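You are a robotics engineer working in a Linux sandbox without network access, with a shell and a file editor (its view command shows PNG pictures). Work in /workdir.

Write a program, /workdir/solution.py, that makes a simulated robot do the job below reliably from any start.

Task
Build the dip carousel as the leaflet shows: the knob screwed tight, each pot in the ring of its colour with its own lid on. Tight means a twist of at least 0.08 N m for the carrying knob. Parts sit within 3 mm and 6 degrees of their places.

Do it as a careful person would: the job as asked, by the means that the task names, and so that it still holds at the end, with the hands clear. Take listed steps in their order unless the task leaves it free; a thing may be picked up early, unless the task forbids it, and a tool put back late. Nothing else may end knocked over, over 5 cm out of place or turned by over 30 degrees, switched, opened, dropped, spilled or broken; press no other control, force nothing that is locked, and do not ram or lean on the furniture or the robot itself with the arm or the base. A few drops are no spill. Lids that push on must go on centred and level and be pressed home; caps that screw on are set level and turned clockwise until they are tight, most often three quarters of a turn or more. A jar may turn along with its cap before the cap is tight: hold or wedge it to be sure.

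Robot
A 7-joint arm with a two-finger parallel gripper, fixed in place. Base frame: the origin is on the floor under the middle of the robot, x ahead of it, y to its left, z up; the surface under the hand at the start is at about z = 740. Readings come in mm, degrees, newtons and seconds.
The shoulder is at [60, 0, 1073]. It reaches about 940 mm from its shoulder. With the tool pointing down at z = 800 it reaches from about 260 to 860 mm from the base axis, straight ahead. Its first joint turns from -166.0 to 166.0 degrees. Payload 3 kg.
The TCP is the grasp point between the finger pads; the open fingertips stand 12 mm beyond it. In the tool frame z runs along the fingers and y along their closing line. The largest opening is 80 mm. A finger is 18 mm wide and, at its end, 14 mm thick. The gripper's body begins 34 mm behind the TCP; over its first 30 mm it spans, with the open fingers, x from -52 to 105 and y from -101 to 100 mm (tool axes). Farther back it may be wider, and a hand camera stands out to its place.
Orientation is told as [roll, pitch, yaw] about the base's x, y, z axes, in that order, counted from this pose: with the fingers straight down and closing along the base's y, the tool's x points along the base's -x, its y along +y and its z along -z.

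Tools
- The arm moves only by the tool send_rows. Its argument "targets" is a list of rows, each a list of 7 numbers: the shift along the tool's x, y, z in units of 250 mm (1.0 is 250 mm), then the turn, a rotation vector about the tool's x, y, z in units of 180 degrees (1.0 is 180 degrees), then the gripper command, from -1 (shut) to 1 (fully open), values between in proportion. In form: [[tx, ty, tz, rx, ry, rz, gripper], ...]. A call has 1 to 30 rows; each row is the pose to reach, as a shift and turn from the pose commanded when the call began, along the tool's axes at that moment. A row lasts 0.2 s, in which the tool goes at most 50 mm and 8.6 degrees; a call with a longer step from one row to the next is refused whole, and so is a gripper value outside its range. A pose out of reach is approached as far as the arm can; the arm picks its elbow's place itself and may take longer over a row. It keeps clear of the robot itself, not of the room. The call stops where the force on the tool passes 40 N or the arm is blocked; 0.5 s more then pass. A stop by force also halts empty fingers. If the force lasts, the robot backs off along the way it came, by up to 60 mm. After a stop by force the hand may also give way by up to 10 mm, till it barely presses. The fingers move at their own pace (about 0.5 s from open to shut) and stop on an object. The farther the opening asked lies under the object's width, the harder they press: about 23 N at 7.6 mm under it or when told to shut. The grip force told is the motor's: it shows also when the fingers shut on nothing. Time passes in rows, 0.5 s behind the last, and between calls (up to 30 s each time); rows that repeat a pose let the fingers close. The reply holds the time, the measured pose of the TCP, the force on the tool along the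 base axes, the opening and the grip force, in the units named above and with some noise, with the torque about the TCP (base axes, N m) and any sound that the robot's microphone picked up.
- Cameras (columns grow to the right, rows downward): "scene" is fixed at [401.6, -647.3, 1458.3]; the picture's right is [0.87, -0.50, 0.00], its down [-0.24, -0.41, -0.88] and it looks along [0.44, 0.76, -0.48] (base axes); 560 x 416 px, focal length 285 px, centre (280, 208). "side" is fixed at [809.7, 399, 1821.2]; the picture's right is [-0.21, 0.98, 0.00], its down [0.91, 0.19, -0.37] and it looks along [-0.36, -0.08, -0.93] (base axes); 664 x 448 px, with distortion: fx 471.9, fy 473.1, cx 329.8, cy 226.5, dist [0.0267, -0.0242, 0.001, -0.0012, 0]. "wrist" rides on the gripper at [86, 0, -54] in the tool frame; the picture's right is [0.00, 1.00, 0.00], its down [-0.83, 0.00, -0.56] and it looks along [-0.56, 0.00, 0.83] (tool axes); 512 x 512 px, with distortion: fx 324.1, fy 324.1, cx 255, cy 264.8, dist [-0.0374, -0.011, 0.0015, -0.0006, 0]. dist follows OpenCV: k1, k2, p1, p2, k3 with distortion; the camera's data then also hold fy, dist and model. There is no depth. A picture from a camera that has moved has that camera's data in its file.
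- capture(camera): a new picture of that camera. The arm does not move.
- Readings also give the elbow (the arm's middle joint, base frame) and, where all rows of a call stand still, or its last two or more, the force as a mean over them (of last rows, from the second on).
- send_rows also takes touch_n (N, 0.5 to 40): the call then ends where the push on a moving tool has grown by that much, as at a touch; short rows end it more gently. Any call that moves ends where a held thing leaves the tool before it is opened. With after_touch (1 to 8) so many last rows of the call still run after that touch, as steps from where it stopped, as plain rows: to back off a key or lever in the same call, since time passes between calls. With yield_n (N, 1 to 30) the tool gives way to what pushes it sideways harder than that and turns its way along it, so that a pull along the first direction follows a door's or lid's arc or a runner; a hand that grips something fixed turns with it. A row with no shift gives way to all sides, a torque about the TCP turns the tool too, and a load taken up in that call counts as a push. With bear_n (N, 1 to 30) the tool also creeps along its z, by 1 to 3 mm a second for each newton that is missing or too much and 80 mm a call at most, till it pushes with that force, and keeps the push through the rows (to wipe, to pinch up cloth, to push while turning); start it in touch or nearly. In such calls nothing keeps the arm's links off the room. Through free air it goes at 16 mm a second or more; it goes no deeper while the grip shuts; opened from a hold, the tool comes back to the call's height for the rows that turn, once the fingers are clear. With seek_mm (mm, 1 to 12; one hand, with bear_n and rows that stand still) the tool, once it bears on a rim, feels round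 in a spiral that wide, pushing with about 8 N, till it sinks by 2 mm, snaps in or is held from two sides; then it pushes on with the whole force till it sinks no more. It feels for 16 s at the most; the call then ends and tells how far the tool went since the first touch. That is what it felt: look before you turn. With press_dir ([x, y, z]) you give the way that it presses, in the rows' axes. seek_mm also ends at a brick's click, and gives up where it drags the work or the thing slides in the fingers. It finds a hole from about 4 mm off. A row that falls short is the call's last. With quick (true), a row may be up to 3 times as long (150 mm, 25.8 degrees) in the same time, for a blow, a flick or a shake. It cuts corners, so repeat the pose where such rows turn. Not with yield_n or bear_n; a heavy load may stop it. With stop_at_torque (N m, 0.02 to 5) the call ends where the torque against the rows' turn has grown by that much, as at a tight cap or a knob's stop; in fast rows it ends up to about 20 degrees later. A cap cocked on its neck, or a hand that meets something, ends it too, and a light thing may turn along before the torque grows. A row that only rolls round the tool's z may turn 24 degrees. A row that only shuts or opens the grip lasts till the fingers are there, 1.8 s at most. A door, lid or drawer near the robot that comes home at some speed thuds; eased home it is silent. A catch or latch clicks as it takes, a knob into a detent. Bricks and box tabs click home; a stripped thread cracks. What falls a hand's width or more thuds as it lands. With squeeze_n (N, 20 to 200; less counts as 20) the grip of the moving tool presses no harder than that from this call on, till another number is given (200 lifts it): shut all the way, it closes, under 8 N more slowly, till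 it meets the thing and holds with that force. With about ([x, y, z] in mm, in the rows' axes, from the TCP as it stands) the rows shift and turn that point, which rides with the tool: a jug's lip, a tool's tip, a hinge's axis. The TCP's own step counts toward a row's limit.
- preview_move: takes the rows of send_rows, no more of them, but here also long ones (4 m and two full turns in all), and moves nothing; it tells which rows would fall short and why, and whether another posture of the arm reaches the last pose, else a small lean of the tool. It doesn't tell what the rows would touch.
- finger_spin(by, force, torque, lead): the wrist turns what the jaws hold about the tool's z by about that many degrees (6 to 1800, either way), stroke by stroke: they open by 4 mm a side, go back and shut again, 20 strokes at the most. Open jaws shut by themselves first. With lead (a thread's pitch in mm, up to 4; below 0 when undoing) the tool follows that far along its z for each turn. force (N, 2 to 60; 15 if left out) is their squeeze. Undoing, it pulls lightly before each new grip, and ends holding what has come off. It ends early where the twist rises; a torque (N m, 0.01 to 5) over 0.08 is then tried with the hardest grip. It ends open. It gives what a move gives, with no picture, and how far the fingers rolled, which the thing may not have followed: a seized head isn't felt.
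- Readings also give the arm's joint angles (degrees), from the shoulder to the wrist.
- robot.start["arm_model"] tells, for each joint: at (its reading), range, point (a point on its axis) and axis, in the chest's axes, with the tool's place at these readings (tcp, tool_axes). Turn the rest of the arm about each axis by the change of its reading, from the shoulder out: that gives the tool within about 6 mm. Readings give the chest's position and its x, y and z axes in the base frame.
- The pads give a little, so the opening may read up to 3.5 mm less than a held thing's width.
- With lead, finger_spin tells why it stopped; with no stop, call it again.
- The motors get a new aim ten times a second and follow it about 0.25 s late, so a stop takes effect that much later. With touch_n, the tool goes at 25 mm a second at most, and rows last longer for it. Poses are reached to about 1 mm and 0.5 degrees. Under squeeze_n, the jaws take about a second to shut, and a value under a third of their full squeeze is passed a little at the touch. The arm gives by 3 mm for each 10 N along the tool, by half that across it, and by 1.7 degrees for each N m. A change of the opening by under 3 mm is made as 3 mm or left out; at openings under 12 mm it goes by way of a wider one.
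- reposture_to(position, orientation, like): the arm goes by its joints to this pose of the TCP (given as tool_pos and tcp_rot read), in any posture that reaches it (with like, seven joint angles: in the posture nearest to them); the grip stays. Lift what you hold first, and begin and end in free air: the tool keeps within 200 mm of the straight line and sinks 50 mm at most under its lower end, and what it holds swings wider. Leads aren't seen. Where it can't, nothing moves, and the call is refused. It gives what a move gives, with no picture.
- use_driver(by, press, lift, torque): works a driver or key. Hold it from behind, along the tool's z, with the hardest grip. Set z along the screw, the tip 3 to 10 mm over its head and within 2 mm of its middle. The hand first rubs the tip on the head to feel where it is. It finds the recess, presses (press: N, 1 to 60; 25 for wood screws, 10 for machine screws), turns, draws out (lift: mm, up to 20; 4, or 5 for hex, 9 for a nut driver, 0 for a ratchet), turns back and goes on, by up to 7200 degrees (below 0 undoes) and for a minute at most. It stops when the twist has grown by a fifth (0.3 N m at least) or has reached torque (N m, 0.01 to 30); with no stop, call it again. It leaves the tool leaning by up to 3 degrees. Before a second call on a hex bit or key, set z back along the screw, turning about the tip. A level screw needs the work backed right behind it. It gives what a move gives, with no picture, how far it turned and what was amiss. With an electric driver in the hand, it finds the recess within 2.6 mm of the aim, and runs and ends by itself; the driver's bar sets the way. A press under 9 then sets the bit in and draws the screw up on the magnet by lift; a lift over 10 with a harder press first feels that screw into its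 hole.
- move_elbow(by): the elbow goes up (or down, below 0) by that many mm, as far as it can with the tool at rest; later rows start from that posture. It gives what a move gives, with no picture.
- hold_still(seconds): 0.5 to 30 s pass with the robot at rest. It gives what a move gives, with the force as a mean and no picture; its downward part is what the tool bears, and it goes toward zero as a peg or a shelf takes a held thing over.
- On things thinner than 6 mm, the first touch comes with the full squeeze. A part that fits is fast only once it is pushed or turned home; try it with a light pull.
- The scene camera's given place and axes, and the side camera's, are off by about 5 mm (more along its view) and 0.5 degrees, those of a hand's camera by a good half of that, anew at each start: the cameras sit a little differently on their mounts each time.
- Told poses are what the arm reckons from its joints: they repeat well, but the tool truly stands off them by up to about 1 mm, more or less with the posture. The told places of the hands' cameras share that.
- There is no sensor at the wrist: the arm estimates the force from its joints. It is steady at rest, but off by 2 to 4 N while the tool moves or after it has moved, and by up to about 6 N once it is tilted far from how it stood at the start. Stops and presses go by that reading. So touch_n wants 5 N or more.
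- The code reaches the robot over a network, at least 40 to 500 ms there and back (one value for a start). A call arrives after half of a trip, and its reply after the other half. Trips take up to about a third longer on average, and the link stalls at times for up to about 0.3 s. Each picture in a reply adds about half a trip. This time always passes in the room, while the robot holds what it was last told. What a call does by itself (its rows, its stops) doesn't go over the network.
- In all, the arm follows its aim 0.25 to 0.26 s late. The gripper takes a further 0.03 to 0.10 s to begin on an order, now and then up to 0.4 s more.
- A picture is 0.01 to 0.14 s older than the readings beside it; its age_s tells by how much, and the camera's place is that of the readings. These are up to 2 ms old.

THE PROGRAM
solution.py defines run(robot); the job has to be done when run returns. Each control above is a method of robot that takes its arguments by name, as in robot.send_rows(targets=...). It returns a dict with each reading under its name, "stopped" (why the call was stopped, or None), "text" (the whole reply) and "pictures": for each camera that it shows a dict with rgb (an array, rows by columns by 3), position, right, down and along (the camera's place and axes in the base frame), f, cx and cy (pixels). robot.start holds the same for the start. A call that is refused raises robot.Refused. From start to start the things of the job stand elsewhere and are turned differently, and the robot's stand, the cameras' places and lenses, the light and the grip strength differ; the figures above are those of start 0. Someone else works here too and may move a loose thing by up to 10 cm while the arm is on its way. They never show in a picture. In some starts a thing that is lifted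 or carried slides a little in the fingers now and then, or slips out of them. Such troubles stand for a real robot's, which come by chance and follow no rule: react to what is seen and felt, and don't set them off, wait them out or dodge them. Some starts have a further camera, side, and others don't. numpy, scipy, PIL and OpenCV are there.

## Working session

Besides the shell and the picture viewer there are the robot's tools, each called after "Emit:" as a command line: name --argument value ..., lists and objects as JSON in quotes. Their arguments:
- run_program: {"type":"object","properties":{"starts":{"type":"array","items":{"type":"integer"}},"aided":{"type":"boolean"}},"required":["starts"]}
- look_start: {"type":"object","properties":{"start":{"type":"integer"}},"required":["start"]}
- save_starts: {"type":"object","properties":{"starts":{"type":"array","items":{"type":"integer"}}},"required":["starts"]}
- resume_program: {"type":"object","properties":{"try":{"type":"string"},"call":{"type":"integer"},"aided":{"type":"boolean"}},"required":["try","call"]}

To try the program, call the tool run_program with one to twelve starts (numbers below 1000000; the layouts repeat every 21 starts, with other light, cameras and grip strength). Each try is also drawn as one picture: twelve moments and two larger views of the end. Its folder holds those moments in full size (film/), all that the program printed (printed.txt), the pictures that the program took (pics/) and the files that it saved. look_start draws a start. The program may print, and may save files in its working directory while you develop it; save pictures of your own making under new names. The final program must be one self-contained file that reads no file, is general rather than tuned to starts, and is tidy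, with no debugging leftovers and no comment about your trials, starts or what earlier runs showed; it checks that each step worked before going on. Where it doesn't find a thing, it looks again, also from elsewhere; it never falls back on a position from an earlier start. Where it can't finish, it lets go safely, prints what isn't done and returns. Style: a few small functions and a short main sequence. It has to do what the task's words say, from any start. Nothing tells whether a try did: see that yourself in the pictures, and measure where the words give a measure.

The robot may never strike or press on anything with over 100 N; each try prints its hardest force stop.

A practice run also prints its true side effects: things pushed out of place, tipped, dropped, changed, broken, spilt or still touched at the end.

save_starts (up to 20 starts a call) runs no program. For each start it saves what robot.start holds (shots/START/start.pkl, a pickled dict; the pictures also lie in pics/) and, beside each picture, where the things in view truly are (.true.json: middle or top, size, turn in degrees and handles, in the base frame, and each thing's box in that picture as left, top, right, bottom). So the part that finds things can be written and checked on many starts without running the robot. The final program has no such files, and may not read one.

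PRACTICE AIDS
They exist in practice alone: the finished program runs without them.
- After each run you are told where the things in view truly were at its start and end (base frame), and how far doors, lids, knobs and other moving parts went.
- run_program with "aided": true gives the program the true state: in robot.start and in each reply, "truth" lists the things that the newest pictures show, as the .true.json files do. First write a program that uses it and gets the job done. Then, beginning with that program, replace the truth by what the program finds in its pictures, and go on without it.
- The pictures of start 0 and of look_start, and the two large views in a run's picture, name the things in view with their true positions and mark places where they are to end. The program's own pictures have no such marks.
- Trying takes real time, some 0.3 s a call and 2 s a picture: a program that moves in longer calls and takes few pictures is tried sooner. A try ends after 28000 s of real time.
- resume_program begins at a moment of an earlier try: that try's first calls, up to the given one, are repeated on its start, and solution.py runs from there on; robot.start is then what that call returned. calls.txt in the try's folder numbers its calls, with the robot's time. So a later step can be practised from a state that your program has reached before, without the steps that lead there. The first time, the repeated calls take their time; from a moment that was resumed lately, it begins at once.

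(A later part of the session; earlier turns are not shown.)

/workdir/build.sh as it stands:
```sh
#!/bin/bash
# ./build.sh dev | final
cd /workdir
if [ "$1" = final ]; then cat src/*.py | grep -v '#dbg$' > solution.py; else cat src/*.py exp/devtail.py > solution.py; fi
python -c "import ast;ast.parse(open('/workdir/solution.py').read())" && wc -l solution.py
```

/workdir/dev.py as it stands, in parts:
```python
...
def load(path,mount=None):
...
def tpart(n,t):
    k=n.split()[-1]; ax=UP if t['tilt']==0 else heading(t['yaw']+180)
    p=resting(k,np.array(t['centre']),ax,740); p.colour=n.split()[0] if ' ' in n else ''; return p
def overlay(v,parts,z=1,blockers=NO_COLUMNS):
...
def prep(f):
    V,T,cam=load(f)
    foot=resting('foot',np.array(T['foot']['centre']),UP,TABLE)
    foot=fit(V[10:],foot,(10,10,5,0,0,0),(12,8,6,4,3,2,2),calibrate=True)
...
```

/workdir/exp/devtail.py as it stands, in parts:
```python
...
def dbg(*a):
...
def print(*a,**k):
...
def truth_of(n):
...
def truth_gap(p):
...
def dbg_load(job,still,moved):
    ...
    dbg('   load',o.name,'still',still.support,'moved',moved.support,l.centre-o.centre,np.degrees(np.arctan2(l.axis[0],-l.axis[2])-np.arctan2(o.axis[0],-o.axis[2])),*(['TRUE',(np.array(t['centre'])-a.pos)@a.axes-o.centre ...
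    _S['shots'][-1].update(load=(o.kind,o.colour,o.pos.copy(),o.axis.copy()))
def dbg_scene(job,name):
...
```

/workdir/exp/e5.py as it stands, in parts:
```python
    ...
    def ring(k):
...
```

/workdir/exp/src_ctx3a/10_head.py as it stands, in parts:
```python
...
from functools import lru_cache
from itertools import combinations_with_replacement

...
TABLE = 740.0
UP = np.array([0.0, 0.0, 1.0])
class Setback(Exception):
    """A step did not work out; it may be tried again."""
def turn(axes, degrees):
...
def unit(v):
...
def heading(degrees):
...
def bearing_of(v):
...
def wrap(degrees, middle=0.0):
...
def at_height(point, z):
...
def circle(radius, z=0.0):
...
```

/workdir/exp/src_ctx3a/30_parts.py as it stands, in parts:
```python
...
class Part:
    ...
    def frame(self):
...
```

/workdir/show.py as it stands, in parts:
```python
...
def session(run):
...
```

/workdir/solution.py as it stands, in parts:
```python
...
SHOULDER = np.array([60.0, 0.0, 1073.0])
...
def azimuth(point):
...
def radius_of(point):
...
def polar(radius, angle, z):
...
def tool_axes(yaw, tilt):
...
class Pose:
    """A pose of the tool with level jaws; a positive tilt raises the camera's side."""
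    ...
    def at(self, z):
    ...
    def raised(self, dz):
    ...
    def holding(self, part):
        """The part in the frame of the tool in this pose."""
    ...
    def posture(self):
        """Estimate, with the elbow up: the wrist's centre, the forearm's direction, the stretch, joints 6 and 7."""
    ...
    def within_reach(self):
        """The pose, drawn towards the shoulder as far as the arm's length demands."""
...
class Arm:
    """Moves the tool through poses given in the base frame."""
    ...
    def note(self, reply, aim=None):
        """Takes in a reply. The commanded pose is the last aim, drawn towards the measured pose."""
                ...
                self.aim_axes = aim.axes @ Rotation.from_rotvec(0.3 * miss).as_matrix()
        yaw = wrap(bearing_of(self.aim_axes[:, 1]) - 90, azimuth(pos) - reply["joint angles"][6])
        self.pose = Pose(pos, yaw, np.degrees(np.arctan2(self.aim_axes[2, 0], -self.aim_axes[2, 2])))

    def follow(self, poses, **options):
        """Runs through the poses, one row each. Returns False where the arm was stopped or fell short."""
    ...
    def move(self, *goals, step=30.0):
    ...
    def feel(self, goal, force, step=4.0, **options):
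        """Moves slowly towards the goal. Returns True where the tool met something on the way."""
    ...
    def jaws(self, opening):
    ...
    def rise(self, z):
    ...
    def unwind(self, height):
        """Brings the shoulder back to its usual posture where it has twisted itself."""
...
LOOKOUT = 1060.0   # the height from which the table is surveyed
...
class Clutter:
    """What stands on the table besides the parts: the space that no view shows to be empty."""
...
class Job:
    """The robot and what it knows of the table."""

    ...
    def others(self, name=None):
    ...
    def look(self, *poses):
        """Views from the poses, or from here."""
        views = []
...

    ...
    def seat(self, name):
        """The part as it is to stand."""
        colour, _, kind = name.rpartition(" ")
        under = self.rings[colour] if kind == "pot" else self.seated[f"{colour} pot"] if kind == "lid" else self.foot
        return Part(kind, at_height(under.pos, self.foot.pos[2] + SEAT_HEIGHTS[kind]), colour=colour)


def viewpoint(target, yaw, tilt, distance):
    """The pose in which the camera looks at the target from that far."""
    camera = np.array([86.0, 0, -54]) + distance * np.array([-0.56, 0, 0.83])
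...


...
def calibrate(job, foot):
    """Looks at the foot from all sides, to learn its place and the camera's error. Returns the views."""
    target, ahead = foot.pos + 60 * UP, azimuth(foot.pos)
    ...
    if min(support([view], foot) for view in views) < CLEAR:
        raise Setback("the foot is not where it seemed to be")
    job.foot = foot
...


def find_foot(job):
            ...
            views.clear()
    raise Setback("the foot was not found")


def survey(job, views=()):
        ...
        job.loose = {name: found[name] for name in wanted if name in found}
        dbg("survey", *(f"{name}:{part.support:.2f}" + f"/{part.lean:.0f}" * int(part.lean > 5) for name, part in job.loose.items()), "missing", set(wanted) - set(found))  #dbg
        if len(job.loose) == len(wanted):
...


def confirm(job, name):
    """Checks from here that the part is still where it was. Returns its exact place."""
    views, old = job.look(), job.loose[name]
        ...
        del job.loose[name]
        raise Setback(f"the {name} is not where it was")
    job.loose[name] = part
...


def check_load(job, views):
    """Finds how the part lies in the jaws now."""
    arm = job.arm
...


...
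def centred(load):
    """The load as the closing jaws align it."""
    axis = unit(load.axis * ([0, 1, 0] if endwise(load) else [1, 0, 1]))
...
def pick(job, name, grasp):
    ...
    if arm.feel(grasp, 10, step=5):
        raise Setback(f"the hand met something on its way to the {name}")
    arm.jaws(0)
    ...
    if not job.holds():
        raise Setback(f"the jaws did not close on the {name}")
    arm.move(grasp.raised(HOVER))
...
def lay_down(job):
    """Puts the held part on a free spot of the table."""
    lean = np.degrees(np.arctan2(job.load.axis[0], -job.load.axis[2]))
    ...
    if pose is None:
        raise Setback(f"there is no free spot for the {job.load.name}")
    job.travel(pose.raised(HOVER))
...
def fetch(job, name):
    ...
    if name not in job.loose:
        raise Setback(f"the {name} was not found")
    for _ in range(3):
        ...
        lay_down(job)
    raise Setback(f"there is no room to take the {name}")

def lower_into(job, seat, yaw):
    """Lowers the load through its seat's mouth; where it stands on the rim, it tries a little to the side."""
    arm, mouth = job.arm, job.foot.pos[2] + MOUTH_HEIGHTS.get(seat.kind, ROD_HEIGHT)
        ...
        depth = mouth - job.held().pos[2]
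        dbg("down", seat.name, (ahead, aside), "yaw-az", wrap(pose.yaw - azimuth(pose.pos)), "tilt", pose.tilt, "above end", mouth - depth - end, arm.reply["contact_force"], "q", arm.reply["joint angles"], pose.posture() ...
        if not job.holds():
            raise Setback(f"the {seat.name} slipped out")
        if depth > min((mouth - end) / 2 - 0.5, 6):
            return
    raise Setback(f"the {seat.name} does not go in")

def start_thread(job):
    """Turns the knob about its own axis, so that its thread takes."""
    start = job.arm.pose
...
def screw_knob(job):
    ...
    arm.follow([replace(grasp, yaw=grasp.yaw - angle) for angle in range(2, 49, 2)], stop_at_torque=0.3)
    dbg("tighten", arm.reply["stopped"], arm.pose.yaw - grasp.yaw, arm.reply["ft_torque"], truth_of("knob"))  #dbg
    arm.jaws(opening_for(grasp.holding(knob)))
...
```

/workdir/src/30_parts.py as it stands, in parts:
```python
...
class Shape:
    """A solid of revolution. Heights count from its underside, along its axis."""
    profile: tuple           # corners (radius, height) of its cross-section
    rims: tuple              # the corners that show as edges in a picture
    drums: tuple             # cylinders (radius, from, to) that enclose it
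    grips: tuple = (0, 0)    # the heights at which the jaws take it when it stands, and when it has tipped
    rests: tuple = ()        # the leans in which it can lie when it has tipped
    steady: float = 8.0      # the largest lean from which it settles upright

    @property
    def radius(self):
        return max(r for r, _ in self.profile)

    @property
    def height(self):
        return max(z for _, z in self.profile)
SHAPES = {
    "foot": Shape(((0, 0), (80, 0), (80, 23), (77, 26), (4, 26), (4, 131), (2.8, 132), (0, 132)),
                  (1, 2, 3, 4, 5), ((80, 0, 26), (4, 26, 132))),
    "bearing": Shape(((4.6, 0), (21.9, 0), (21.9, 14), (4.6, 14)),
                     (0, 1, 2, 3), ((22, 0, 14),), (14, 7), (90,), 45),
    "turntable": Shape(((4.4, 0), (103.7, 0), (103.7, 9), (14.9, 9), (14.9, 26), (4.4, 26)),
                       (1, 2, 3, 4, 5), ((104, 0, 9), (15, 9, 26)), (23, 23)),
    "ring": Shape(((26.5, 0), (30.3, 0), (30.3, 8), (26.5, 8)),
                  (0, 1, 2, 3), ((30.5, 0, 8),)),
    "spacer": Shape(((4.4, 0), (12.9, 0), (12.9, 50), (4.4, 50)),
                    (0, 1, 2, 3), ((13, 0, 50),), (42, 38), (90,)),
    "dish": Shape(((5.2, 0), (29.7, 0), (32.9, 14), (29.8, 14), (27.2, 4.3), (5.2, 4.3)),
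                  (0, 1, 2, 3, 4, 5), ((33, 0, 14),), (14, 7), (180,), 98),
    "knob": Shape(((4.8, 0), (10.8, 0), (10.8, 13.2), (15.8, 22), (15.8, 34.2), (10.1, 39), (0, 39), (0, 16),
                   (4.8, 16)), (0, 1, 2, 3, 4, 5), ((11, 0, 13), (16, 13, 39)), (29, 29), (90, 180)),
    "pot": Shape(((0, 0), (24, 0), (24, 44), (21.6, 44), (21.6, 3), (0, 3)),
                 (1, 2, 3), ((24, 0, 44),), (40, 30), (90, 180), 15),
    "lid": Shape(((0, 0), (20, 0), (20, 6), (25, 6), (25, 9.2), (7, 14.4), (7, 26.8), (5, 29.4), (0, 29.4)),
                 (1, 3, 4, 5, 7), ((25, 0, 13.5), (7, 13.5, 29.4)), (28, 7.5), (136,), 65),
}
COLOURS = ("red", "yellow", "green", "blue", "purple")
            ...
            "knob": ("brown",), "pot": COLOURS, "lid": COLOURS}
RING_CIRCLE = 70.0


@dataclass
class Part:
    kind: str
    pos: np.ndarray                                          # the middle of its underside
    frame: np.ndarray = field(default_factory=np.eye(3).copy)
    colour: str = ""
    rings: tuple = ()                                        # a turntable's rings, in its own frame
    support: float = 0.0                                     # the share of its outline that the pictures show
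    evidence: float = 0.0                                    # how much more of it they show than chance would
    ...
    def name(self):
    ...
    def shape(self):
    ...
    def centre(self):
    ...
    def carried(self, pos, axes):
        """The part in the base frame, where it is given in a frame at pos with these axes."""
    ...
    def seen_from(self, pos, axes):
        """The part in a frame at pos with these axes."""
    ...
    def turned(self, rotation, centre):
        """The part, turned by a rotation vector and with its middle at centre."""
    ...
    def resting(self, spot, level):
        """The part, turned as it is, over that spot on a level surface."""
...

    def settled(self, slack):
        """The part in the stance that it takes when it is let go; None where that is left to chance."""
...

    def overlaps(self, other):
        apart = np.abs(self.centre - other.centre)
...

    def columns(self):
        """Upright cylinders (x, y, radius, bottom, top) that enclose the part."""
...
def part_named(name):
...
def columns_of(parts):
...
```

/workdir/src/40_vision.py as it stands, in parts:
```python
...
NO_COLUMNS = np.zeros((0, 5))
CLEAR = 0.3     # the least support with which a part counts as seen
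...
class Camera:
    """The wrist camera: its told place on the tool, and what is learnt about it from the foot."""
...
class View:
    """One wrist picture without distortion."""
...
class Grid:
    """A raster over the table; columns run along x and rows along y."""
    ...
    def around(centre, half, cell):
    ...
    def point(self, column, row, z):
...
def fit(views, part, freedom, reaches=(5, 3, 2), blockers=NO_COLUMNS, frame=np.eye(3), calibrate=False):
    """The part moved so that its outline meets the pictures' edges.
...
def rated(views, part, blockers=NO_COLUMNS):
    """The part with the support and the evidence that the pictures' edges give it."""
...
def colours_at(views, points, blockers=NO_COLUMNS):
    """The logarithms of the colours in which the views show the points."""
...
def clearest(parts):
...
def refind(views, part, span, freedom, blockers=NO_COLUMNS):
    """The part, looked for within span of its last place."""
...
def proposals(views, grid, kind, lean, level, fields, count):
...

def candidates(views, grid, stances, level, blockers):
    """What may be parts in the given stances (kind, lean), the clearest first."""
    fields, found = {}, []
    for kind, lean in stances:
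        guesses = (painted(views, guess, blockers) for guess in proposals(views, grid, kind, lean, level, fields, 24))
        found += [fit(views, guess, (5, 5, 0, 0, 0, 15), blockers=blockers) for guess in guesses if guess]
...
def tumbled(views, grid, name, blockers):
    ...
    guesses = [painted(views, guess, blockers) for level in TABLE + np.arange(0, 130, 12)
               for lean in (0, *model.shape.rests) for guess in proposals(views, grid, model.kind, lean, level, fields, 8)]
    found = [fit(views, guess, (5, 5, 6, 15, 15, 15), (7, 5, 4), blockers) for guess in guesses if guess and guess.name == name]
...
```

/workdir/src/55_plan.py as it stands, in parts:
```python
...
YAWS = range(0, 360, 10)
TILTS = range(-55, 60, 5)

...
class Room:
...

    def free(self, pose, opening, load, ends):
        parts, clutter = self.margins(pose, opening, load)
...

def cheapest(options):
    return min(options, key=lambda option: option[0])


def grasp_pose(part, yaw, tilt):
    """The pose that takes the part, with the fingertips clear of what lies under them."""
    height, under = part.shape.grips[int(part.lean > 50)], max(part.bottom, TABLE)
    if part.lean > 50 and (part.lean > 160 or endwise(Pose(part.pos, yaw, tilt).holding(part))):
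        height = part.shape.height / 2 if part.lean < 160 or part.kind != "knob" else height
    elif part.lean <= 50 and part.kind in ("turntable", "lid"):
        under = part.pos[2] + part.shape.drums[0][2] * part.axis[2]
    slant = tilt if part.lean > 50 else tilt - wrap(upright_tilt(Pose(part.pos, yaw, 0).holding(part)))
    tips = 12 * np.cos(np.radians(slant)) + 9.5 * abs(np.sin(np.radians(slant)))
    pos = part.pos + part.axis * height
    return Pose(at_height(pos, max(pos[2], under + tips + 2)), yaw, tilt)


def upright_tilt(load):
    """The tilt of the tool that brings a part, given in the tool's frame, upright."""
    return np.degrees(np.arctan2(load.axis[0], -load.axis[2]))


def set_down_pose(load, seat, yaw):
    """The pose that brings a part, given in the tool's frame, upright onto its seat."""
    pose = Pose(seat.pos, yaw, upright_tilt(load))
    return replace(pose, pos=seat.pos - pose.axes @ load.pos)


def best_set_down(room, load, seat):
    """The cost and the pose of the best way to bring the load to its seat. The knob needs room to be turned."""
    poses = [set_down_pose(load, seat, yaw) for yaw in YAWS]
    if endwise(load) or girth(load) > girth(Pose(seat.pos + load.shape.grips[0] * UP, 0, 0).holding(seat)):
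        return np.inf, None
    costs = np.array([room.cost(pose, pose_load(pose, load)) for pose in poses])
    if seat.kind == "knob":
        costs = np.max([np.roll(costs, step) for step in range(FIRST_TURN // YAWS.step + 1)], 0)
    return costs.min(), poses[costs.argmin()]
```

```bash
cd /workdir && cat > ed.py <<'EOF'
def sub(f,a,b):
    f='/workdir/src/'+f; s=open(f).read(); assert s.count(a)==1,(f,a,s.count(a)); open(f,'w').write(s.replace(a,b))
def between(f,a,b,new):
    f='/workdir/src/'+f; s=open(f).read(); i=s.index(a); j=s.index(b,i) if b else len(s); open(f,'w').write(s[:i]+new+s[j:])
EOF
python - <<'EOF'
from ed import *
f='30_parts.py'
between(f,'    profile: tuple ','    @property\n    def radius','''    profile: tuple        # corners (radius, height) of its cross-section
    rims: tuple           # the corners that show as edges in a picture
    drums: tuple          # cylinders (radius, from, to) that enclose it
    stances: dict         # the leans in which it can rest, and for each the height at which the jaws take it
    steady: float = 8.0   # the largest lean from which it settles upright

''')
for a,b in [('((80, 0, 26), (4, 26, 132)))','((80, 0, 26), (4, 26, 132)), {})'),('(14, 7), (90,), 45)','{0: 14, 90: 7}, 45)'),(', (23, 23))',', {0: 23})'),
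  ('((30.5, 0, 8),))','((30.5, 0, 8),), {})'),('(42, 38), (90,))','{0: 42, 90: 38})'),('(14, 7), (180,), 98)','{0: 14, 180: 7}, 98)'),
  ('(29, 29), (90, 180))','{0: 29, 90: 29, 180: 25})'),('(40, 30), (90, 180), 15)','{0: 40, 90: 32, 180: 8}, 15)'),('(28, 7.5), (136,), 65)','{0: 28, 136: 7.5}, 65)')]: sub(f,a,b)
between(f,'    def settled','    def overlaps','''    def settled(self):
        """The part in the stance that it takes when it is let go; None where that is left to chance."""
        lean = 0 if self.lean <= self.shape.steady else self.stance
        if lean and abs(self.lean - lean) > 10 or not lean and self.lean > self.shape.steady:
            return None
        return replace(self, frame=turn("yz", [lean, bearing_of(self.axis)]), rings=()).resting(self.centre, TABLE)

''')
sub(f,'''    @property
    def bottom(self):''','''    @property
    def stance(self):
        return min(self.shape.stances, key=lambda lean: abs(lean - self.lean))

    @property
    def bottom(self):''')
sub(f,'''        lean = 0 if self.lean <= self.shape.steady else self.stance
        if lean and abs(self.lean - lean) > 10 or not lean and self.lean > self.shape.steady:
            return None
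''','''        lean = 0 if self.lean <= self.shape.steady else self.stance
        if abs(self.lean - lean) > (10 if lean else self.shape.steady):
            return None
''')
sub('40_vision.py','for lean in (0, *model.shape.rests)','for lean in model.shape.stances')

f='55_plan.py'
sub(f,'TILTS = range(-55, 60, 5)','TILTS = range(-55, 65, 5)')
between(f,'def cheapest',None,'''def cheapest(options):
    return min(options, key=lambda option: option[0])


def tip_depth(tilt):
    """How far the fingertips reach below the grasp point."""
    return 12 * np.cos(np.radians(tilt)) + 9.5 * abs(np.sin(np.radians(tilt)))


def upright_tilt(load):
    """The tilt of the tool that brings a part, given in the tool's frame, upright."""
    return np.degrees(np.arctan2(load.axis[0], -load.axis[2]))


def grasp_pose(part, yaw, tilt):
    """The pose that takes the part, with the fingertips clear of what lies under them."""
    load, (base, *others) = Pose(part.pos, yaw, tilt).holding(part), part.shape.drums
    height = part.shape.height / 2 if endwise(load) else part.shape.stances[part.stance]
    if part.stance == 0 and others and base[0] > others[0][0]:
        height = max(height, base[2] + tip_depth(upright_tilt(load)) + 2)
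    pos = part.pos + part.axis * height
    return Pose(at_height(pos, max(pos[2], max(part.bottom, TABLE) + tip_depth(tilt) + 2)), yaw, tilt)


def best_grasp(room, part, onward):
    """The cost and the pose of the best grasp; onward(load) is the cost of what follows it."""
    if 8 < part.lean < 172:
        choices = bearing_of(part.axis) + np.arange(0, 360, 90 if abs(part.lean - 90) < 10 else 180)[:, None]
    else:
        choices = [YAWS]
    best = np.inf, None
    for tilt, yaws in product(sorted(TILTS, key=abs), choices):
        if tilt_cost(tilt) < best[0]:
            cost, pose = cheapest(room.grasp(part, yaw, tilt) for yaw in yaws)
            if cost < best[0]:
                best = cheapest([best, (cost + onward(pose.holding(part)), pose)])
    return best


def seating_pose(load, place, yaw):
    """The pose that brings the load upright to that place."""
    pose = Pose(place, yaw, upright_tilt(load))
    return replace(pose, pos=place - pose.axes @ load.pos)


def release_height(seat, load):
    """Where the load is let go: on its seat, or as far down the rod as the palm allows."""
    return max(seat.pos[2], ROD_TOP - 29 + load.pos @ load.axis) if seat.kind in STACK else seat.pos[2]


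def best_seating(room, load, seat):
    """The cost and the yaw of the best way to bring the load to its seat. The knob needs room to be turned."""
    if endwise(load):
        return np.inf, None
    seat = replace(seat, pos=at_height(seat.pos, release_height(seat, load)))
    costs = np.array([room.cost(seating_pose(load, seat.pos, yaw), seat) for yaw in YAWS])
    if seat.kind == "knob":
        costs = np.max([np.roll(costs, step) for step in range(FIRST_TURN // YAWS.step + 1)], 0)
    return costs.min(), YAWS[costs.argmin()]


def on_table(load, spot, yaw, tilt):
    """The pose that brings the load onto that spot of the table, and the part as it then lies."""
    axes = tool_axes(yaw, tilt)
    part = load.carried(np.zeros(3), axes).resting(spot, TABLE)
    return Pose(part.pos - axes @ load.pos, yaw, tilt), part


def parking_tilts(load):
    """Costs and tilts for putting the load on the table, the best first: it should end in a handy stance."""
    exact = [wrap(upright_tilt(load) + side * lean) for lean in load.shape.stances for side in (1, -1)]
    options = [(np.inf, 0)]
    for tilt in {*TILTS, *exact}:
        pose, part = on_table(load, SHOULDER, 0, tilt)
        if body_gap(pose, load) > 5 and pose.pos[2] - tip_depth(tilt) > TABLE:
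            rest = part.settled()
            cost = 300 if rest is None else abs(part.lean - rest.lean) + rest.lean * ((rest.kind, rest.stance) not in STANCES)
            options.append((cost + tilt_cost(tilt), tilt))
    return sorted(options)


def best_parking(room, load, spots):
    """The pose that puts the load on one of the spots so that it is easy to take again, and the part as it then lies."""
    best = np.inf, None, None
    spots = sorted(((room.spot_cost(spot), spot) for spot in spots), key=lambda option: option[0])[:10]
    for (stance_cost, tilt), (spot_cost, spot), yaw in product(parking_tilts(load), spots, YAWS[::2]):
        cost = stance_cost + spot_cost
        if cost < best[0]:
            pose, part = on_table(load, spot, yaw, tilt)
            cost += room.cost(pose, part) - tilt_cost(tilt)
            if cost < best[0] and part.shape.steady < part.lean < 170:
                cost += min(60, *(room.grasp(part, bearing_of(part.axis), steep)[0] for steep in (35, 45)))
            best = cheapest([best, (cost, pose, part)])
    return best[1:]


''')
sub('10_head.py','combinations_with_replacement','combinations_with_replacement, product')
sub('30_parts.py','''RING_CIRCLE = 70.0
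''','''RING_CIRCLE = 70.0
STACK = ("bearing", "turntable", "spacer", "dish", "knob")
ORDER = (*STACK, *(f"{colour} {kind}" for kind in ("pot", "lid") for colour in COLOURS))
SEAT_HEIGHTS = {"bearing": 26, "turntable": 40, "spacer": 66, "dish": 116, "knob": 129, "pot": 49, "lid": 87}
STANCES = [(kind, 0) for kind in SEAT_HEIGHTS] + [("knob", 90)]   # how the parts lie ready for use
ROD_TOP = TABLE + 132
MOUTHS = {"pot": TABLE + 57, "lid": TABLE + 93}   # where these enter their seats; all others enter at the rod's top
TIGHT_KNOB, PITCH = TABLE + 122, 1.25
''')
EOF
cat > src/60_job.py <<'EOF'
# ---------------------------------------------------------------- finding things


class Job:
    """The robot and what it knows of the table."""

    def __init__(self, robot):
        self.robot, self.arm = robot, Arm(robot)
        self.camera = Camera(robot.start["pictures"]["wrist"], self.arm)
        self.foot = self.clutter = None
        self.loose, self.seated, self.rings = {}, {}, {}
        self.lost = {}                              # where parts were last known to be
        self.first_views, self.first_parts = [], []
        self.load = None                            # the held part, in the tool's frame
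        self.tight = False

    def known(self, without=None):
        return [part for part in (self.foot, *self.loose.values(), *self.seated.values()) if part.name != without]

    def room(self, without=None):
        return Room(self.clutter, self.known(without))

    def spots(self):
        """Places that are known to be on the table."""
        return [(a.centre + b.centre) / 2 for a, b in combinations_with_replacement(self.first_parts, 2)]

    def look(self, *poses):
        """Views from the poses, or from here."""
        views = []
        for pose in poses or [None]:
            if pose is not None:
                self.arm.move(pose)
            views.append(View(self.robot.capture(camera="wrist")["pictures"]["wrist"], self.arm, self.camera))
        return views

    def travel(self, goal):
        self.arm.move(*self.room().route(self.arm.pose, goal, self.arm.opening, self.load))

    def holds(self):
        return self.load is not None and self.arm.opening == 0 and -5 < self.arm.width - girth(self.load) < 2.5

    def held(self):
        return self.load.carried(self.arm.pos, self.arm.axes)

    def seat(self, name):
        """The part as it is to stand."""
        part = part_named(name)
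        under = self.foot
        if part.colour:
            under = self.rings[part.colour] if part.kind == "pot" else self.seated[f"{part.colour} pot"]
        return replace(part, pos=at_height(under.pos, TABLE + SEAT_HEIGHTS[part.kind]))

    def done(self, name):
        return name in self.seated and (self.tight or name != "knob")


def viewpoint(target, yaw, tilt, distance):
    """The pose in which the camera looks at the target from that far."""
    camera = np.array([86.0, 0, -54]) + distance * np.array([-0.56, 0, 0.83])
    return Pose(target - tool_axes(yaw, tilt) @ camera, yaw, tilt).within_reach()


def lookouts(radius, angles, tilt):
    return [Pose(polar(radius, angle, LOOKOUT), angle, tilt) for angle in angles]


def look_around(job, target, sides):
    """Views of the target from these sides, each from as near as there is room."""
    views, room = [], job.room()
    yaws = azimuth(target) + np.array(sides)
    for yaw in yaws if job.arm.pose.yaw < azimuth(job.arm.pos) else yaws[::-1]:
        poses = [viewpoint(target, yaw, -10, distance) for distance in (270, 330, 390, 450)]
        job.travel(next((pose for pose in poses if room.free(pose, job.arm.opening)), poses[-1]))
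        views += job.look()
    return views


def calibrate(job, foot):
    """Looks at the foot from all sides, to learn its place and the camera's error. Returns the views."""
    target, ahead = foot.pos + 60 * UP, azimuth(foot.pos)
    job.camera.mount[:] = 0
    views = job.look(*(viewpoint(target, ahead + yaw, tilt, 230) for yaw, tilt in ((-85, 10), (0, 25), (85, -15), (175, 0))))
    foot = refind(views[1:2], foot, 30, (10, 10, 0, 0, 0, 0))
    foot = fit(views, foot, (10, 10, 0, 0, 0, 0), (12, 8, 6, 4, 3, 2, 2), calibrate=True)
    dbg("calib", foot.pos, job.camera.mount[:3], np.degrees(job.camera.mount[3:]), job.camera.place, Rotation.from_matrix(job.camera.axes).as_rotvec(degrees=True), [rated([view], foot).support for view in views])  #dbg
    if min(rated([view], foot).support for view in views) < CLEAR:
        raise Setback("the foot is not where it seemed to be")
    job.foot = foot
    job.camera.white = np.median(colours_at(views, foot.pos + circle(50, 26)), 0)
    return views


def find_foot(job):
    views = []
    for pose in lookouts(400, (30, 0, 60, -30, 90, -60), 5):
        job.arm.rise(LOOKOUT)
        views += job.look(pose)
        found = candidates(views, Grid.around(polar(300, 0, 0), 900, 4.0), [("foot", 0)], NO_COLUMNS)
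        if found:
            with suppress(Setback):
                return calibrate(job, found[0])
            views.clear()
    raise Setback("the foot was not found")


def stranger(job, part):
    """Whether what looks like a part is some other thing, which has stood there from the beginning."""
    return not any(part.overlaps(old) for old in job.first_parts) and rated(job.first_views, part).support > 0.7 * CLEAR


def scan(job, views, stances):
    """What may be parts on the table, the clearest first."""
    fixed = [job.foot, *job.seated.values()]
    found = candidates(views, Grid.around(polar(500, azimuth(job.foot.pos), 0), 720, 2.5), stances, columns_of(fixed))
    return [part for part in found if not any(part.overlaps(other) for other in fixed) and not stranger(job, part)]


def survey(job, views=()):
    """Finds the loose parts; while one is missing, it looks from further places. Returns the views."""
    views, ahead = list(views), azimuth(job.foot.pos)
    wanted = [name for name in ORDER if name not in job.seated]
    stances = [(kind, lean) for kind, lean in STANCES if any(name.endswith(kind) for name in wanted)]
    rounds = [lookouts(420, ahead + np.array([40, 12, -16, -44]), 5) + lookouts(620, ahead + np.linspace(-45, 30, 5), 10),
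              lookouts(700, ahead + np.array([20, -5, -30, -55]), 0) + lookouts(470, ahead + np.linspace(-70, 50, 5), 25)]
    job.arm.rise(LOOKOUT)
    job.arm.opening = 80.0
    job.lost.update({name: part.centre for name, part in job.loose.items()})
    for poses in rounds:
        views += job.look(*poses)
        job.loose = {}
        for part in scan(job, views, stances):
            if part.name in wanted and not any(part.overlaps(other) for other in job.loose.values()):
                job.loose.setdefault(part.name, part)
        dbg("survey", *(f"{name}:{part.support:.2f}" + f"/{part.lean:.0f}" * int(part.lean > 5) for name, part in job.loose.items()), "missing", set(wanted) - set(job.loose))  #dbg
        if len(job.loose) == len(wanted):
            break
    return views


def get_bearings(job):
    """Finds the foot, the parts and whatever else stands on the table."""
    job.first_views = survey(job, find_foot(job))
    job.first_parts = job.known()
    job.clutter = Clutter(job.first_views, job.first_parts, job.foot)


def find(job, name):
    """Finds a part that has been moved or has fallen: first over the whole table, then from close by."""
    model, places = part_named(name), [job.lost.get(name, job.foot.centre)]
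    views = survey(job)
    job.loose.pop(name, None)
    for part in scan(job, views, [(model.kind, lean) for lean in model.shape.stances]):
        if part.name == name and not any(part.overlaps(other) for other in job.known()):
            places = [part.centre] + places * int(np.linalg.norm((part.centre - places[0])[:2]) > 110)
            break
    found = []
    for place in places:
        views = look_around(job, at_height(place, TABLE + 40), (-85, 0, 85))
        found += tumbled(views, Grid.around(place, 130 + model.shape.radius, 2.0), name, columns_of(job.known()))
    dbg_found(job, name, found)  #dbg
    found = [part for part in found if not stranger(job, part) and not any(part.mimics(other) for other in job.known())]
    if not found:
        raise Setback(f"the {name} was not found")
    part = max(found, key=lambda part: part.evidence)
    if not accept(job, part):
        job.loose[name] = part.settled() if part.bottom < TABLE + 2.5 and abs(part.lean - part.stance) < 5 else part


def confirm(job, name):
    """Checks from here that the part is still where it was. Returns its exact place."""
    views, old = job.look(), job.loose.pop(name)
    job.lost[name], blockers = old.centre, columns_of(job.known())
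    part = refind(views, old, 25, (5, 5, 0, 0, 0, 15), blockers)
    dbg("confirm", name, part.support, part.centre - old.centre, truth_gap(part))  #dbg
    if part.support < CLEAR or getattr(painted(views, part, blockers), "name", None) != name:
        raise Setback(f"the {name} is not where it was")
    if name == "turntable":
        part.rings = tuple(ring.seen_from(part.pos, part.frame) for ring in find_rings(views, part, blockers).values())
    return part


def check_load(job, views):
    """Finds how the part lies in the jaws now."""
    arm = job.arm
    still = fit(views, job.held(), (0.4, 0.3, 0.4, 0.3, 0.5, 0.3), (3, 2), frame=arm.axes)
    guesses = [job.load.carried(np.array([x, 0, z]), turn("y", angle)).carried(arm.pos, arm.axes)
               for x in (-6, -3, 0, 3, 6) for z in (-2, 1, 4, 7) for angle in (-8, 0, 8)]
    moved = clearest(fit(views, guess, (3, 0.3, 3, 0.3, 5, 0.3), (6, 4, 3, 2), frame=arm.axes) for guess in guesses)
    dbg_load(job, still, moved)  #dbg
    if max(moved.support, still.support) < CLEAR:
        raise Setback(f"the {job.load.name} lies askew in the jaws")
    if moved.support > 1.25 * still.support + 0.06:
        job.load = moved.seen_from(arm.pos, arm.axes)


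def track_foot(job, views, blockers):
    """Follows the carousel if it has been moved. Returns whether it has."""
    base = job.seated.get("turntable", job.foot)
    blockers = columns_of([part for part in (*blockers, *job.seated.values()) if part.pos[2] > base.pos[2]])
    seen = refind(views, base, 120, (5, 5, 0, 0, 0, 0), blockers)
    shift = seen.pos - base.pos
    dbg("   foot", shift, seen.support, rated(views, base, blockers).support) if np.linalg.norm(shift) > 1.5 else 0  #dbg
    if np.linalg.norm(shift) < 2 or seen.support < max(CLEAR, 1.3 * rated(views, base, blockers).support):
        return False
    for part in (job.foot, *job.seated.values(), *job.rings.values()):
        part.pos = part.pos + shift
    return True


def look_at_carousel(job, expected=()):
    """Looks at the carousel from two sides and updates the places of its parts. Returns the views."""
    views = look_around(job, job.foot.pos + 60 * UP, (-85, 85))
    track_foot(job, views, expected)
    if "turntable" in job.seated:
        turntable = job.seated["turntable"]
        rings = find_rings(views, turntable, columns_of([p for p in (*expected, *job.seated.values()) if p is not turntable]))
        dbg("rings", bearing_of(rings["red"].pos - job.foot.pos), [ring.support for ring in rings.values()])  #dbg
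        if np.median([ring.support for ring in rings.values()]) < CLEAR:
            raise Setback("the turntable's rings can't be made out")
        for part in job.seated.values():
            if part.colour:
                part.pos = part.pos + rings[part.colour].pos - job.rings[part.colour].pos
        job.rings = rings
    return views


def accept(job, part):
    """Counts a seen part as seated if it stands in its place. Returns whether it does."""
    seat = job.seat(part.name)
    lowest = TIGHT_KNOB if part.kind == "knob" else seat.pos[2]
    if (part.support < CLEAR or part.lean > 5 or np.linalg.norm((part.pos - seat.pos)[:2]) > 3.5
            or not lowest - 2.8 < part.pos[2] < seat.pos[2] + 2.8):
        return False
    seat.pos = at_height((part if part.colour else seat).pos, (part if part.kind == "knob" else seat).pos[2])
    job.seated[part.name] = seat
    return True


def sits(job, name, views=None):
    """Whether the pictures show the part in its place."""
    job.seated.pop(name, None)
    views = views or look_at_carousel(job, [job.seat(name)])
    seat = job.seat(name)
    above = columns_of([part for part in job.seated.values() if part.kind != "turntable" and part.centre[2] > seat.pos[2]])
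    heights = np.linspace(TIGHT_KNOB, seat.pos[2], 3) if name == "knob" else seat.pos[2:]
    part = clearest(fit(views, replace(seat, pos=at_height(seat.pos, z)), (2, 2, 3, 5, 5, 0), blockers=above) for z in heights)
    dbg("inspect", name, part.support, part.pos - seat.pos, part.lean, truth_of(name))  #dbg
    return accept(job, part)


# ---------------------------------------------------------------- handling things

HOVER = 60.0   # above a grasp
PROBES = [(0, 0), (1.8, 0), (-1.8, 0), (3.6, 0), (-3.6, 0), (0, 1.8), (0, -1.8), (5.4, 0), (-5.4, 0)]


def centred(load):
    """The load as the closing jaws align it."""
    axis = unit(load.axis * ([0, 1, 0] if endwise(load) else [1, 0, 1]))
    return load.turned(np.cross(load.axis, axis), load.centre * [1, 0, 1])


def pick(job, name, grasp):
    arm, old = job.arm, job.loose[name]
    dbg("pick", name, "yaw-az", wrap(grasp.yaw - azimuth(grasp.pos)), "tilt", grasp.tilt, "r", radius_of(grasp.pos))  #dbg
    arm.opening = opening_for(grasp.holding(old))
    job.travel(grasp.raised(HOVER))
    part = confirm(job, name)
    twist = wrap(bearing_of(part.axis) - bearing_of(old.axis)) if 8 < part.lean < 172 else 0
    grasp = job.room().grasp(part, grasp.yaw + twist, grasp.tilt)[1]
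    arm.move(grasp.raised(HOVER - 15))
    if arm.feel(grasp, 10, step=5):
        raise Setback(f"the hand met something on its way to the {name}")
    job.load = centred(grasp.holding(part))
    arm.jaws(0)
    dbg("grip", arm.width, arm.pos - grasp.pos, "q", arm.reply["joint angles"], grasp.posture()[3:])  #dbg
    job.load = centred(part.seen_from(arm.pos, arm.axes))
    if not job.holds():
        raise Setback(f"the jaws did not close on the {name}")
    arm.move(grasp.raised(HOVER))


def let_go(job):
    """Opens the jaws and draws the hand up."""
    load, job.load = job.load, None
    job.lost[load.name] = load.carried(job.arm.pos, job.arm.axes).centre
    job.arm.jaws(max(opening_for(load), job.arm.width + SLACK))
    job.arm.rise(min(job.arm.pos[2] + HOVER, LOOKOUT))


def park(job):
    """Puts the held part on a free spot of the table."""
    pose, part = best_parking(job.room(), job.load, job.spots())
    if pose is None:
        raise Setback(f"there is no free spot for the {job.load.name}")
    job.travel(pose.raised(HOVER))
    job.arm.move(pose.raised(15))
    job.arm.feel(pose.raised(-4), 7, step=3)
    dbg("parked", part.centre, part.lean, pose.tilt, job.arm.pos - pose.pos)  #dbg
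    rest = part.settled()
    if job.holds() and rest is not None and abs(rest.lean - part.lean) < 10:
        job.loose[part.name] = rest
    let_go(job)


def lower_into(job, seat, yaw):
    """Lowers the load through its seat's mouth; where it stands on the rim, it tries a little to the side."""
    arm, mouth, end = job.arm, MOUTHS.get(seat.kind, ROD_TOP), release_height(seat, job.load)
    for ahead, aside in PROBES:
        place = seat.pos + ahead * heading(yaw) + aside * heading(yaw + 90)
        pose = seating_pose(job.load, at_height(place, mouth), yaw)
        arm.move(pose.raised(5))
        arm.feel(pose.raised(end - mouth - 4 * (end == seat.pos[2])), 8, step=3)
        depth = mouth - job.held().pos[2]
        dbg("down", seat.name, (ahead, aside), "yaw-az", wrap(pose.yaw - azimuth(pose.pos)), "tilt", pose.tilt, "above end", mouth - depth - end, arm.reply["contact_force"], "q", arm.reply["joint angles"], pose.posture()[3:], truth_of(seat.name))  #dbg
        if not job.holds():
            raise Setback(f"the {seat.name} slipped out")
        if depth > min((mouth - end) / 2 - 0.5, 6):
            return
    raise Setback(f"the {seat.name} does not go in")


def start_thread(job):
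    """Turns the knob about its own axis, so that its thread takes."""
    start = job.arm.pose
    place = job.load.carried(start.pos, start.axes).pos
    job.arm.follow([seating_pose(job.load, place, start.yaw - angle) for angle in range(3, FIRST_TURN + 1, 3)])
    dbg("turned", job.arm.reply["stopped"], job.arm.reply["contact_force"], truth_of("knob"))  #dbg


def place(job, name):
    seat = job.seat(name)
    cost, yaw = best_seating(job.room(), job.load, seat)
    if cost == np.inf:
        raise Setback(f"the {name} can't be seated as it is held")
    job.travel(seating_pose(job.load, at_height(seat.pos, MOUTHS.get(seat.kind, ROD_TOP) + 20), yaw))
    views = job.look()
    check_load(job, views)
    if track_foot(job, views, [job.held()]):
        raise Setback("the carousel has been moved")
    lower_into(job, seat, yaw)
    if name == "knob":
        start_thread(job)
    let_go(job)


def parking_grasp(job, part, seating_cost, limit):
    """The grasp with which to move the part on the table first, if that makes its way cheaper than the limit."""
    room = job.room(part.name)
    cost, grasp = best_grasp(room, part, lambda load: parking_tilts(load)[0][0])
    if grasp is None or limit == np.inf:
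        return grasp
    parked = best_parking(room, grasp.holding(part), job.spots())[1]
    rest = parked and parked.settled()
    return grasp if rest and cost + best_grasp(room, rest, seating_cost)[0] < limit else None


def bring(job, name):
    """Carries the part to its seat or, where it lies too awkwardly for that, to a better place on the table."""
    def seating_cost(load):
        return best_seating(room, load, job.seat(name))[0]

    job.arm.unwind(LOOKOUT)
    part, room = job.loose[name], job.room(name)
    cost, grasp = best_grasp(room, part, seating_cost)
    detour = parking_grasp(job, part, seating_cost, cost - 25) if cost > 45 else None
    dbg("costs", name, cost, detour is not None)  #dbg
    if detour is not None:
        pick(job, name, detour)
        park(job)
    elif grasp is not None:
        pick(job, name, grasp)
        place(job, name)
    else:
        job.lost[name] = job.loose.pop(name).centre
        raise Setback(f"there is no room to take the {name}")


def at_knob(job):
    """Brings the open jaws round the knob on the rod. Returns their pose."""
    knob = job.seated["knob"]
    grasp = grasp_pose(knob, azimuth(knob.pos) + 45, 0)
    job.arm.opening = opening_for(grasp.holding(knob))
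    job.travel(grasp.raised(HOVER))
    if job.arm.feel(grasp, 10):
        raise Setback("the hand met something on its way to the knob")
    return grasp


def spin_knob(job):
    """Runs the knob down its thread. Returns whether it came to a stop."""
    arm, grasp = job.arm, at_knob(job)
    lowest = TIGHT_KNOB + SHAPES["knob"].stances[0] - 1
    for _ in range(6):
        arm.note(job.robot.finger_spin(by=540, force=25, torque=0.2, lead=PITCH))
        dbg("spin", arm.reply["stopped"], arm.pos, arm.pose.yaw, arm.pose.tilt, arm.width, truth_of("knob"))  #dbg
        if arm.reply["stopped"]:
            return True
        arm.move(replace(grasp.at(max(arm.pos[2], lowest)), yaw=arm.pose.yaw))
    return False


def screw_knob(job):
    """Screws the knob down and twists it tight. One that sticks before it is down is backed off instead."""
    arm = job.arm
    stopped = spin_knob(job)
    if not sits(job, "knob"):
        raise Setback("the knob has come off the rod")
    grasp = at_knob(job)
    try:
        if job.seated["knob"].pos[2] < TIGHT_KNOB + 1.5:
            arm.jaws(0)
            arm.follow([replace(grasp, yaw=grasp.yaw - angle) for angle in range(2, 61, 2)], stop_at_torque=0.3)
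            dbg("tighten", arm.reply["stopped"], arm.pose.yaw - grasp.yaw, arm.reply["ft_torque"], truth_of("knob"))  #dbg
            job.tight = "torque" in (arm.reply["stopped"] or "")
        elif stopped:
            arm.note(job.robot.finger_spin(by=-360, force=25, lead=-PITCH))
    finally:
        arm.jaws(opening_for(grasp.holding(job.seated["knob"])))
    arm.rise(arm.pos[2] + HOVER)


def free_hand(job):
    """After a setback: parks a part that is still held, and looks whether the carousel is as it was."""
    if job.holds():
        park(job)
        look_at_carousel(job)
    elif job.load is not None:
        let_go(job)


def mount(job, name):
    """Brings one part to its place, step by step and anew after each setback. Returns whether that worked."""
    for _ in range(16):
        if job.done(name):
            return True
        try:
            free_hand(job)
            if name in job.loose:
                bring(job, name)
            elif name in job.seated:
                screw_knob(job)
            elif not sits(job, name):
                find(job, name)
        except (Setback, job.robot.Refused) as why:
            print(why)
            dbg_scene(job, name)  #dbg
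    return job.done(name)


def review(job):
    """Looks whether the lids, and so the pots, are still in their places. Returns whether all are."""
    views = look_at_carousel(job)
    for colour in COLOURS:
        if not sits(job, f"{colour} lid", views):
            sits(job, f"{colour} pot", views)
    return all(map(job.done, ORDER))


def retire(job):
    """Leaves the hand empty and clear of everything."""
    for _ in range(3):
        with suppress(Setback, job.robot.Refused):
            free_hand(job)
            return job.arm.rise(LOOKOUT)


def run(robot):
    job = Job(robot)
    try:
        get_bearings(job)
        for _ in range(3):
            if not all(mount(job, name) for name in ORDER) or review(job):
                break
    except (Setback, robot.Refused) as why:
        print(why)
    retire(job)
    left = [name for name in ORDER if not job.done(name)]
    print(f"Not done: {', '.join(left)}." if left else "The carousel is built.")
EOF
python - <<'EOF'
from ed import *
sub('60_job.py','''    job.load = centred(grasp.holding(part))
''','')
sub('40_vision.py','def candidates(views, grid, stances, level, blockers):\n    """What may be parts in the given stances (kind, lean), the clearest first."""','def candidates(views, grid, stances, blockers):\n    """What may be parts on the table in the given stances (kind, lean), the clearest first."""')
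sub('40_vision.py','proposals(views, grid, kind, lean, level, fields, 24)','proposals(views, grid, kind, lean, TABLE, fields, 24)')
sub('55_plan.py','def free(self, pose, opening, load, ends):','def free(self, pose, opening, load=None, ends=()):')
sub('30_parts.py','''    def columns(self):''','''    def mimics(self, other):
        """Whether the two are too close to be different things."""
        return np.linalg.norm(self.centre - other.centre) < 0.6 * max(self.shape.height, other.shape.height) < 35

    def columns(self):''')
EOF
cat >> exp/devtail.py <<'EOF'
def dbg_found(job,name,found):
    for p in sorted(found,key=lambda p:-p.evidence)[:4]: dbg('   found',name,p.centre,'lean',p.lean,'sup',p.support,'ev',p.evidence,stranger(job,p),[o.name for o in job.known() if p.mimics(o)],truth_of(name))
EOF
python - <<'EOF'
s=open('/workdir/dev.py').read()
s=s.replace("""    k=n.split()[-1]; ax=UP if t['tilt']==0 else heading(t['yaw']+180)
    p=resting(k,np.array(t['centre']),ax,740); p.colour=n.split()[0] if ' ' in n else ''; return p""","""    return replace(part_named(n),frame=turn('yz',[t['tilt'],t['yaw']+180])).resting(np.array(t['centre']),TABLE)""")
s=s.replace("resting('foot',np.array(T['foot']['centre']),UP,TABLE)","tpart('foot',T['foot'])")
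open('/workdir/dev.py','w').write(s)
s=open('/workdir/exp/devtail.py').read()
s=s.replace("o.pos.copy(),o.axis.copy())","o.pos.copy(),o.frame.copy())")
open('/workdir/exp/devtail.py','w').write(s)
EOF
./build.sh dev; python -m pyflakes solution.py 2>&1 | head; grep -n "support(" src/*.py | head
```

```text
1532 solution.py
python3.13: No module named pyflakes
```

```bash
cd /workdir && python - <<'EOF'
from ed import *
between('30_parts.py','    def mimics','    def columns','')
sub('60_job.py','''    found = [part for part in found if not stranger(job, part) and not any(part.mimics(other) for other in job.known())]
''','''    found = [part for part in found if not stranger(job, part)
             and all(np.linalg.norm(part.centre - other.centre) > 10 for other in job.known() if other is not job.foot)]
''')
s=open('exp/devtail.py').read().replace("[o.name for o in job.known() if p.mimics(o)],",""); open('exp/devtail.py','w').write(s)
EOF
cat > t15.py <<'EOF'
from show import *
import re,sys
run=sys.argv[1]
V,T,cam,foot=session(run)
L=[l.split() for l in open(f'runs/{run}/log.txt') if ' inspect ' in l]
end={n:np.array(t['centre'],float) for n,t in T.items()}
for l in L:
    i=int(l[1][1:]); views=V[i-2:i]; out=[]
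    for n in ORDER:
        p=part_named(n); p.pos=at_height(end[n],TABLE+SEAT_HEIGHTS[p.kind])
        q=fit(views,p,(2,2,3,5,5,0))
        out.append(f'{q.support:.2f}'[1:]+('*' if abs(q.pos[2]-p.pos[2])<2.8 and q.lean<5 and q.support>.3 else ' '))
    print(' '.join(l[4:6])[:11].ljust(11),' '.join(out))
EOF
python t15.py 016_start48
```

```text
bearing 0.6 .63* .07  .05  .07  .09  .05  .08  .09  .04  .10  .04  .05  .06  .06  .09 
turntable 0 .12  .52* .21  .06  .04  .21  .18  .22  .20  .16  .08  .07  .11  .11  .08 
spacer 0.48 .13  .50* .48* .08  .04  .21  .17  .20  .20  .14  .08  .08  .11  .12  .07 
dish 0.57   .12  .46* .25  .57* .07  .20  .16  .18  .20  .17  .08  .07  .07  .13  .11 
knob 0.45   .12  .45* .25  .45* .45* .19  .16  .20  .19  .18  .07  .07  .07  .08  .09 
knob 0.42   .14  .46* .34* .46* .14  .21  .17  .20  .18  .21  .08  .07  .09  .09  .10 
red pot     .14  .43* .35* .44* .13  .54* .16  .21  .17  .20  .35  .08  .08  .08  .10 
yellow pot  .13  .45* .36* .47* .18  .56* .53* .17  .17  .20  .35* .27  .08  .08  .10 
green pot   .11  .41* .35* .43* .15  .55* .52* .50* .18  .20  .35* .28  .26  .09  .12 
blue pot    .16  .37* .36* .44* .12  .56* .51* .51* .55* .19  .34* .28  .28  .29  .11 
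purple pot  .10  .36* .34* .43* .12  .55* .51* .51* .56* .46* .34  .27  .21  .30* .21 
red lid     .10  .35* .36* .43* .13  .32* .51* .49* .56* .43* .47* .26  .24  .31* .21 
yellow lid  .08  .35* .34* .42* .13  .32* .28  .49* .54* .46* .46* .36* .24  .30* .21 
green lid   .09  .37* .36* .45* .14  .31* .27  .28  .54* .46* .49* .37* .39* .31* .22 
blue lid    .11  .33* .36* .37* .11  .32* .28  .30  .31* .47* .40* .32* .35* .38* .22 
purple lid  .11  .38* .38* .46* .14  .32* .28  .30* .33* .27  .47* .35* .38* .46* .34*
```

```bash
cd /workdir && python - <<'EOF'
from ed import *
f='60_job.py'
sub(f,'''def scan(job, views, stances):''','''def echo(job, views, part, blockers):
    """Whether what looks like a part is a known one, which the pictures show better. An open pot resembles a lid."""
    twins = [other for other in job.known() if other is not job.foot
             and np.linalg.norm(other.centre - part.centre) < (35 if other.colour == part.colour != "" else 10)]
    dbg("   twin", part.support, [rated(views, other, blockers).support for other in twins]) if twins and part.support > 0.3 else 0  #dbg
    return any(rated(views, other, blockers).support > part.support + 0.06 for other in twins)


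def scan(job, views, stances):''')
sub(f,'''        found += tumbled(views, Grid.around(place, 130 + model.shape.radius, 2.0), name, columns_of(job.known()))
    dbg_found(job, name, found)  #dbg
    found = [part for part in found if not stranger(job, part)
             and all(np.linalg.norm(part.centre - other.centre) > 10 for other in job.known() if other is not job.foot)]
''','''        seen = tumbled(views, Grid.around(place, 130 + model.shape.radius, 2.0), name, columns_of(job.known()))
        found += [part for part in seen if not stranger(job, part) and not echo(job, views, part, NO_COLUMNS)]
    dbg_found(job, name, found)  #dbg
''')
sub(f,'''    return accept(job, part)
''','''    return not echo(job, views, part, above) and accept(job, part)
''')
EOF
./build.sh dev
```

```text
1536 solution.py
```

Emit:
run_program --starts '[42]' --aided true

```text
start 42: the program ran to its end; ended at 1050 s after 365 calls; force stops 0; side effects: none; picture: runs/017_start42/film.png
truly, at the start (base frame, mm): bearing ring middle [461.0, 718.0, 747.0], turned 106.0 degrees; carousel turntable middle [638.0, 666.0, 753.0], turned 82.0 degrees; spacer tube middle [627.0, 436.0, 765.0], turned 101.0 degrees; garnish dish middle [438.0, 562.0, 747.0], turned 57.0 degrees; red dip pot middle [782.0, -21.0, 762.0], turned 76.0 degrees; red pot lid middle [480.0, 118.0, 755.0], turned 78.0 degrees; yellow dip pot middle [522.0, -61.0, 762.0], turned 58.0 degrees; yellow pot lid middle [647.0, 49.0, 755.0], turned 150.0 degrees; green dip pot middle [595.0, 154.0, 762.0], turned 167.0 degrees; green pot lid middle [391.0, 113.0, 755.0], turned 72.0 degrees; blue dip pot middle [413.0, -38.0, 762.0], turned 48.0 degrees; blue pot lid middle [512.0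, 439.0, 755.0], turned -18.0 degrees; purple dip pot middle [595.0, -133.0, 762.0], turned 91.0 degrees; purple pot lid middle [604.0, -39.0, 755.0], turned -94.0 degrees; carrying knob middle [424.0, 337.0, 756.0], turned 152.0 degrees; wheel knob middle [535.0, -170.0, 751.0], turned -90.0 degrees
truly, at the end (base frame, mm): bearing ring middle [599.0, 290.0, 773.0], turned 83.0 degrees; carousel turntable middle [600.0, 290.0, 793.0], turned -23.0 degrees; spacer tube middle [600.0, 290.0, 831.0], turned 141.0 degrees; garnish dish middle [600.0, 290.0, 863.0], turned 26.0 degrees; red dip pot middle [572.0, 226.0, 812.0], turned -45.0 degrees; red pot lid middle [572.0, 227.0, 842.0], turned -62.0 degrees; yellow dip pot middle [653.0, 245.0, 812.0], turned 8.0 degrees; yellow pot lid middle [654.0, 244.0, 842.0], turned 90.0 degrees; green dip pot middle [660.0, 325.0, 812.0], turned 97.0 degrees; green pot lid middle [659.0, 325.0, 842.0], turned -85.0 degrees; blue dip pot middle [585.0, 358.0, 812.0], turned 116.0 degrees; blue pot lid middle [586.0, 358.0, 842.0], turned -31.0 degrees; purple dip pot middle [531.0, 296.0, 812.0], turned -175.0 degrees; purple pot lid middle [531.0, 295.0, 842.0], turned 6.0 degrees; carrying knob middle [600.0, 290.0, 881.0], turned -84.0 degrees; carousel leaflet middle [834.0, 279.0, 873.0], turned -79.0 degrees
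the turntable lies askew in the jaws
The carousel is built.
```

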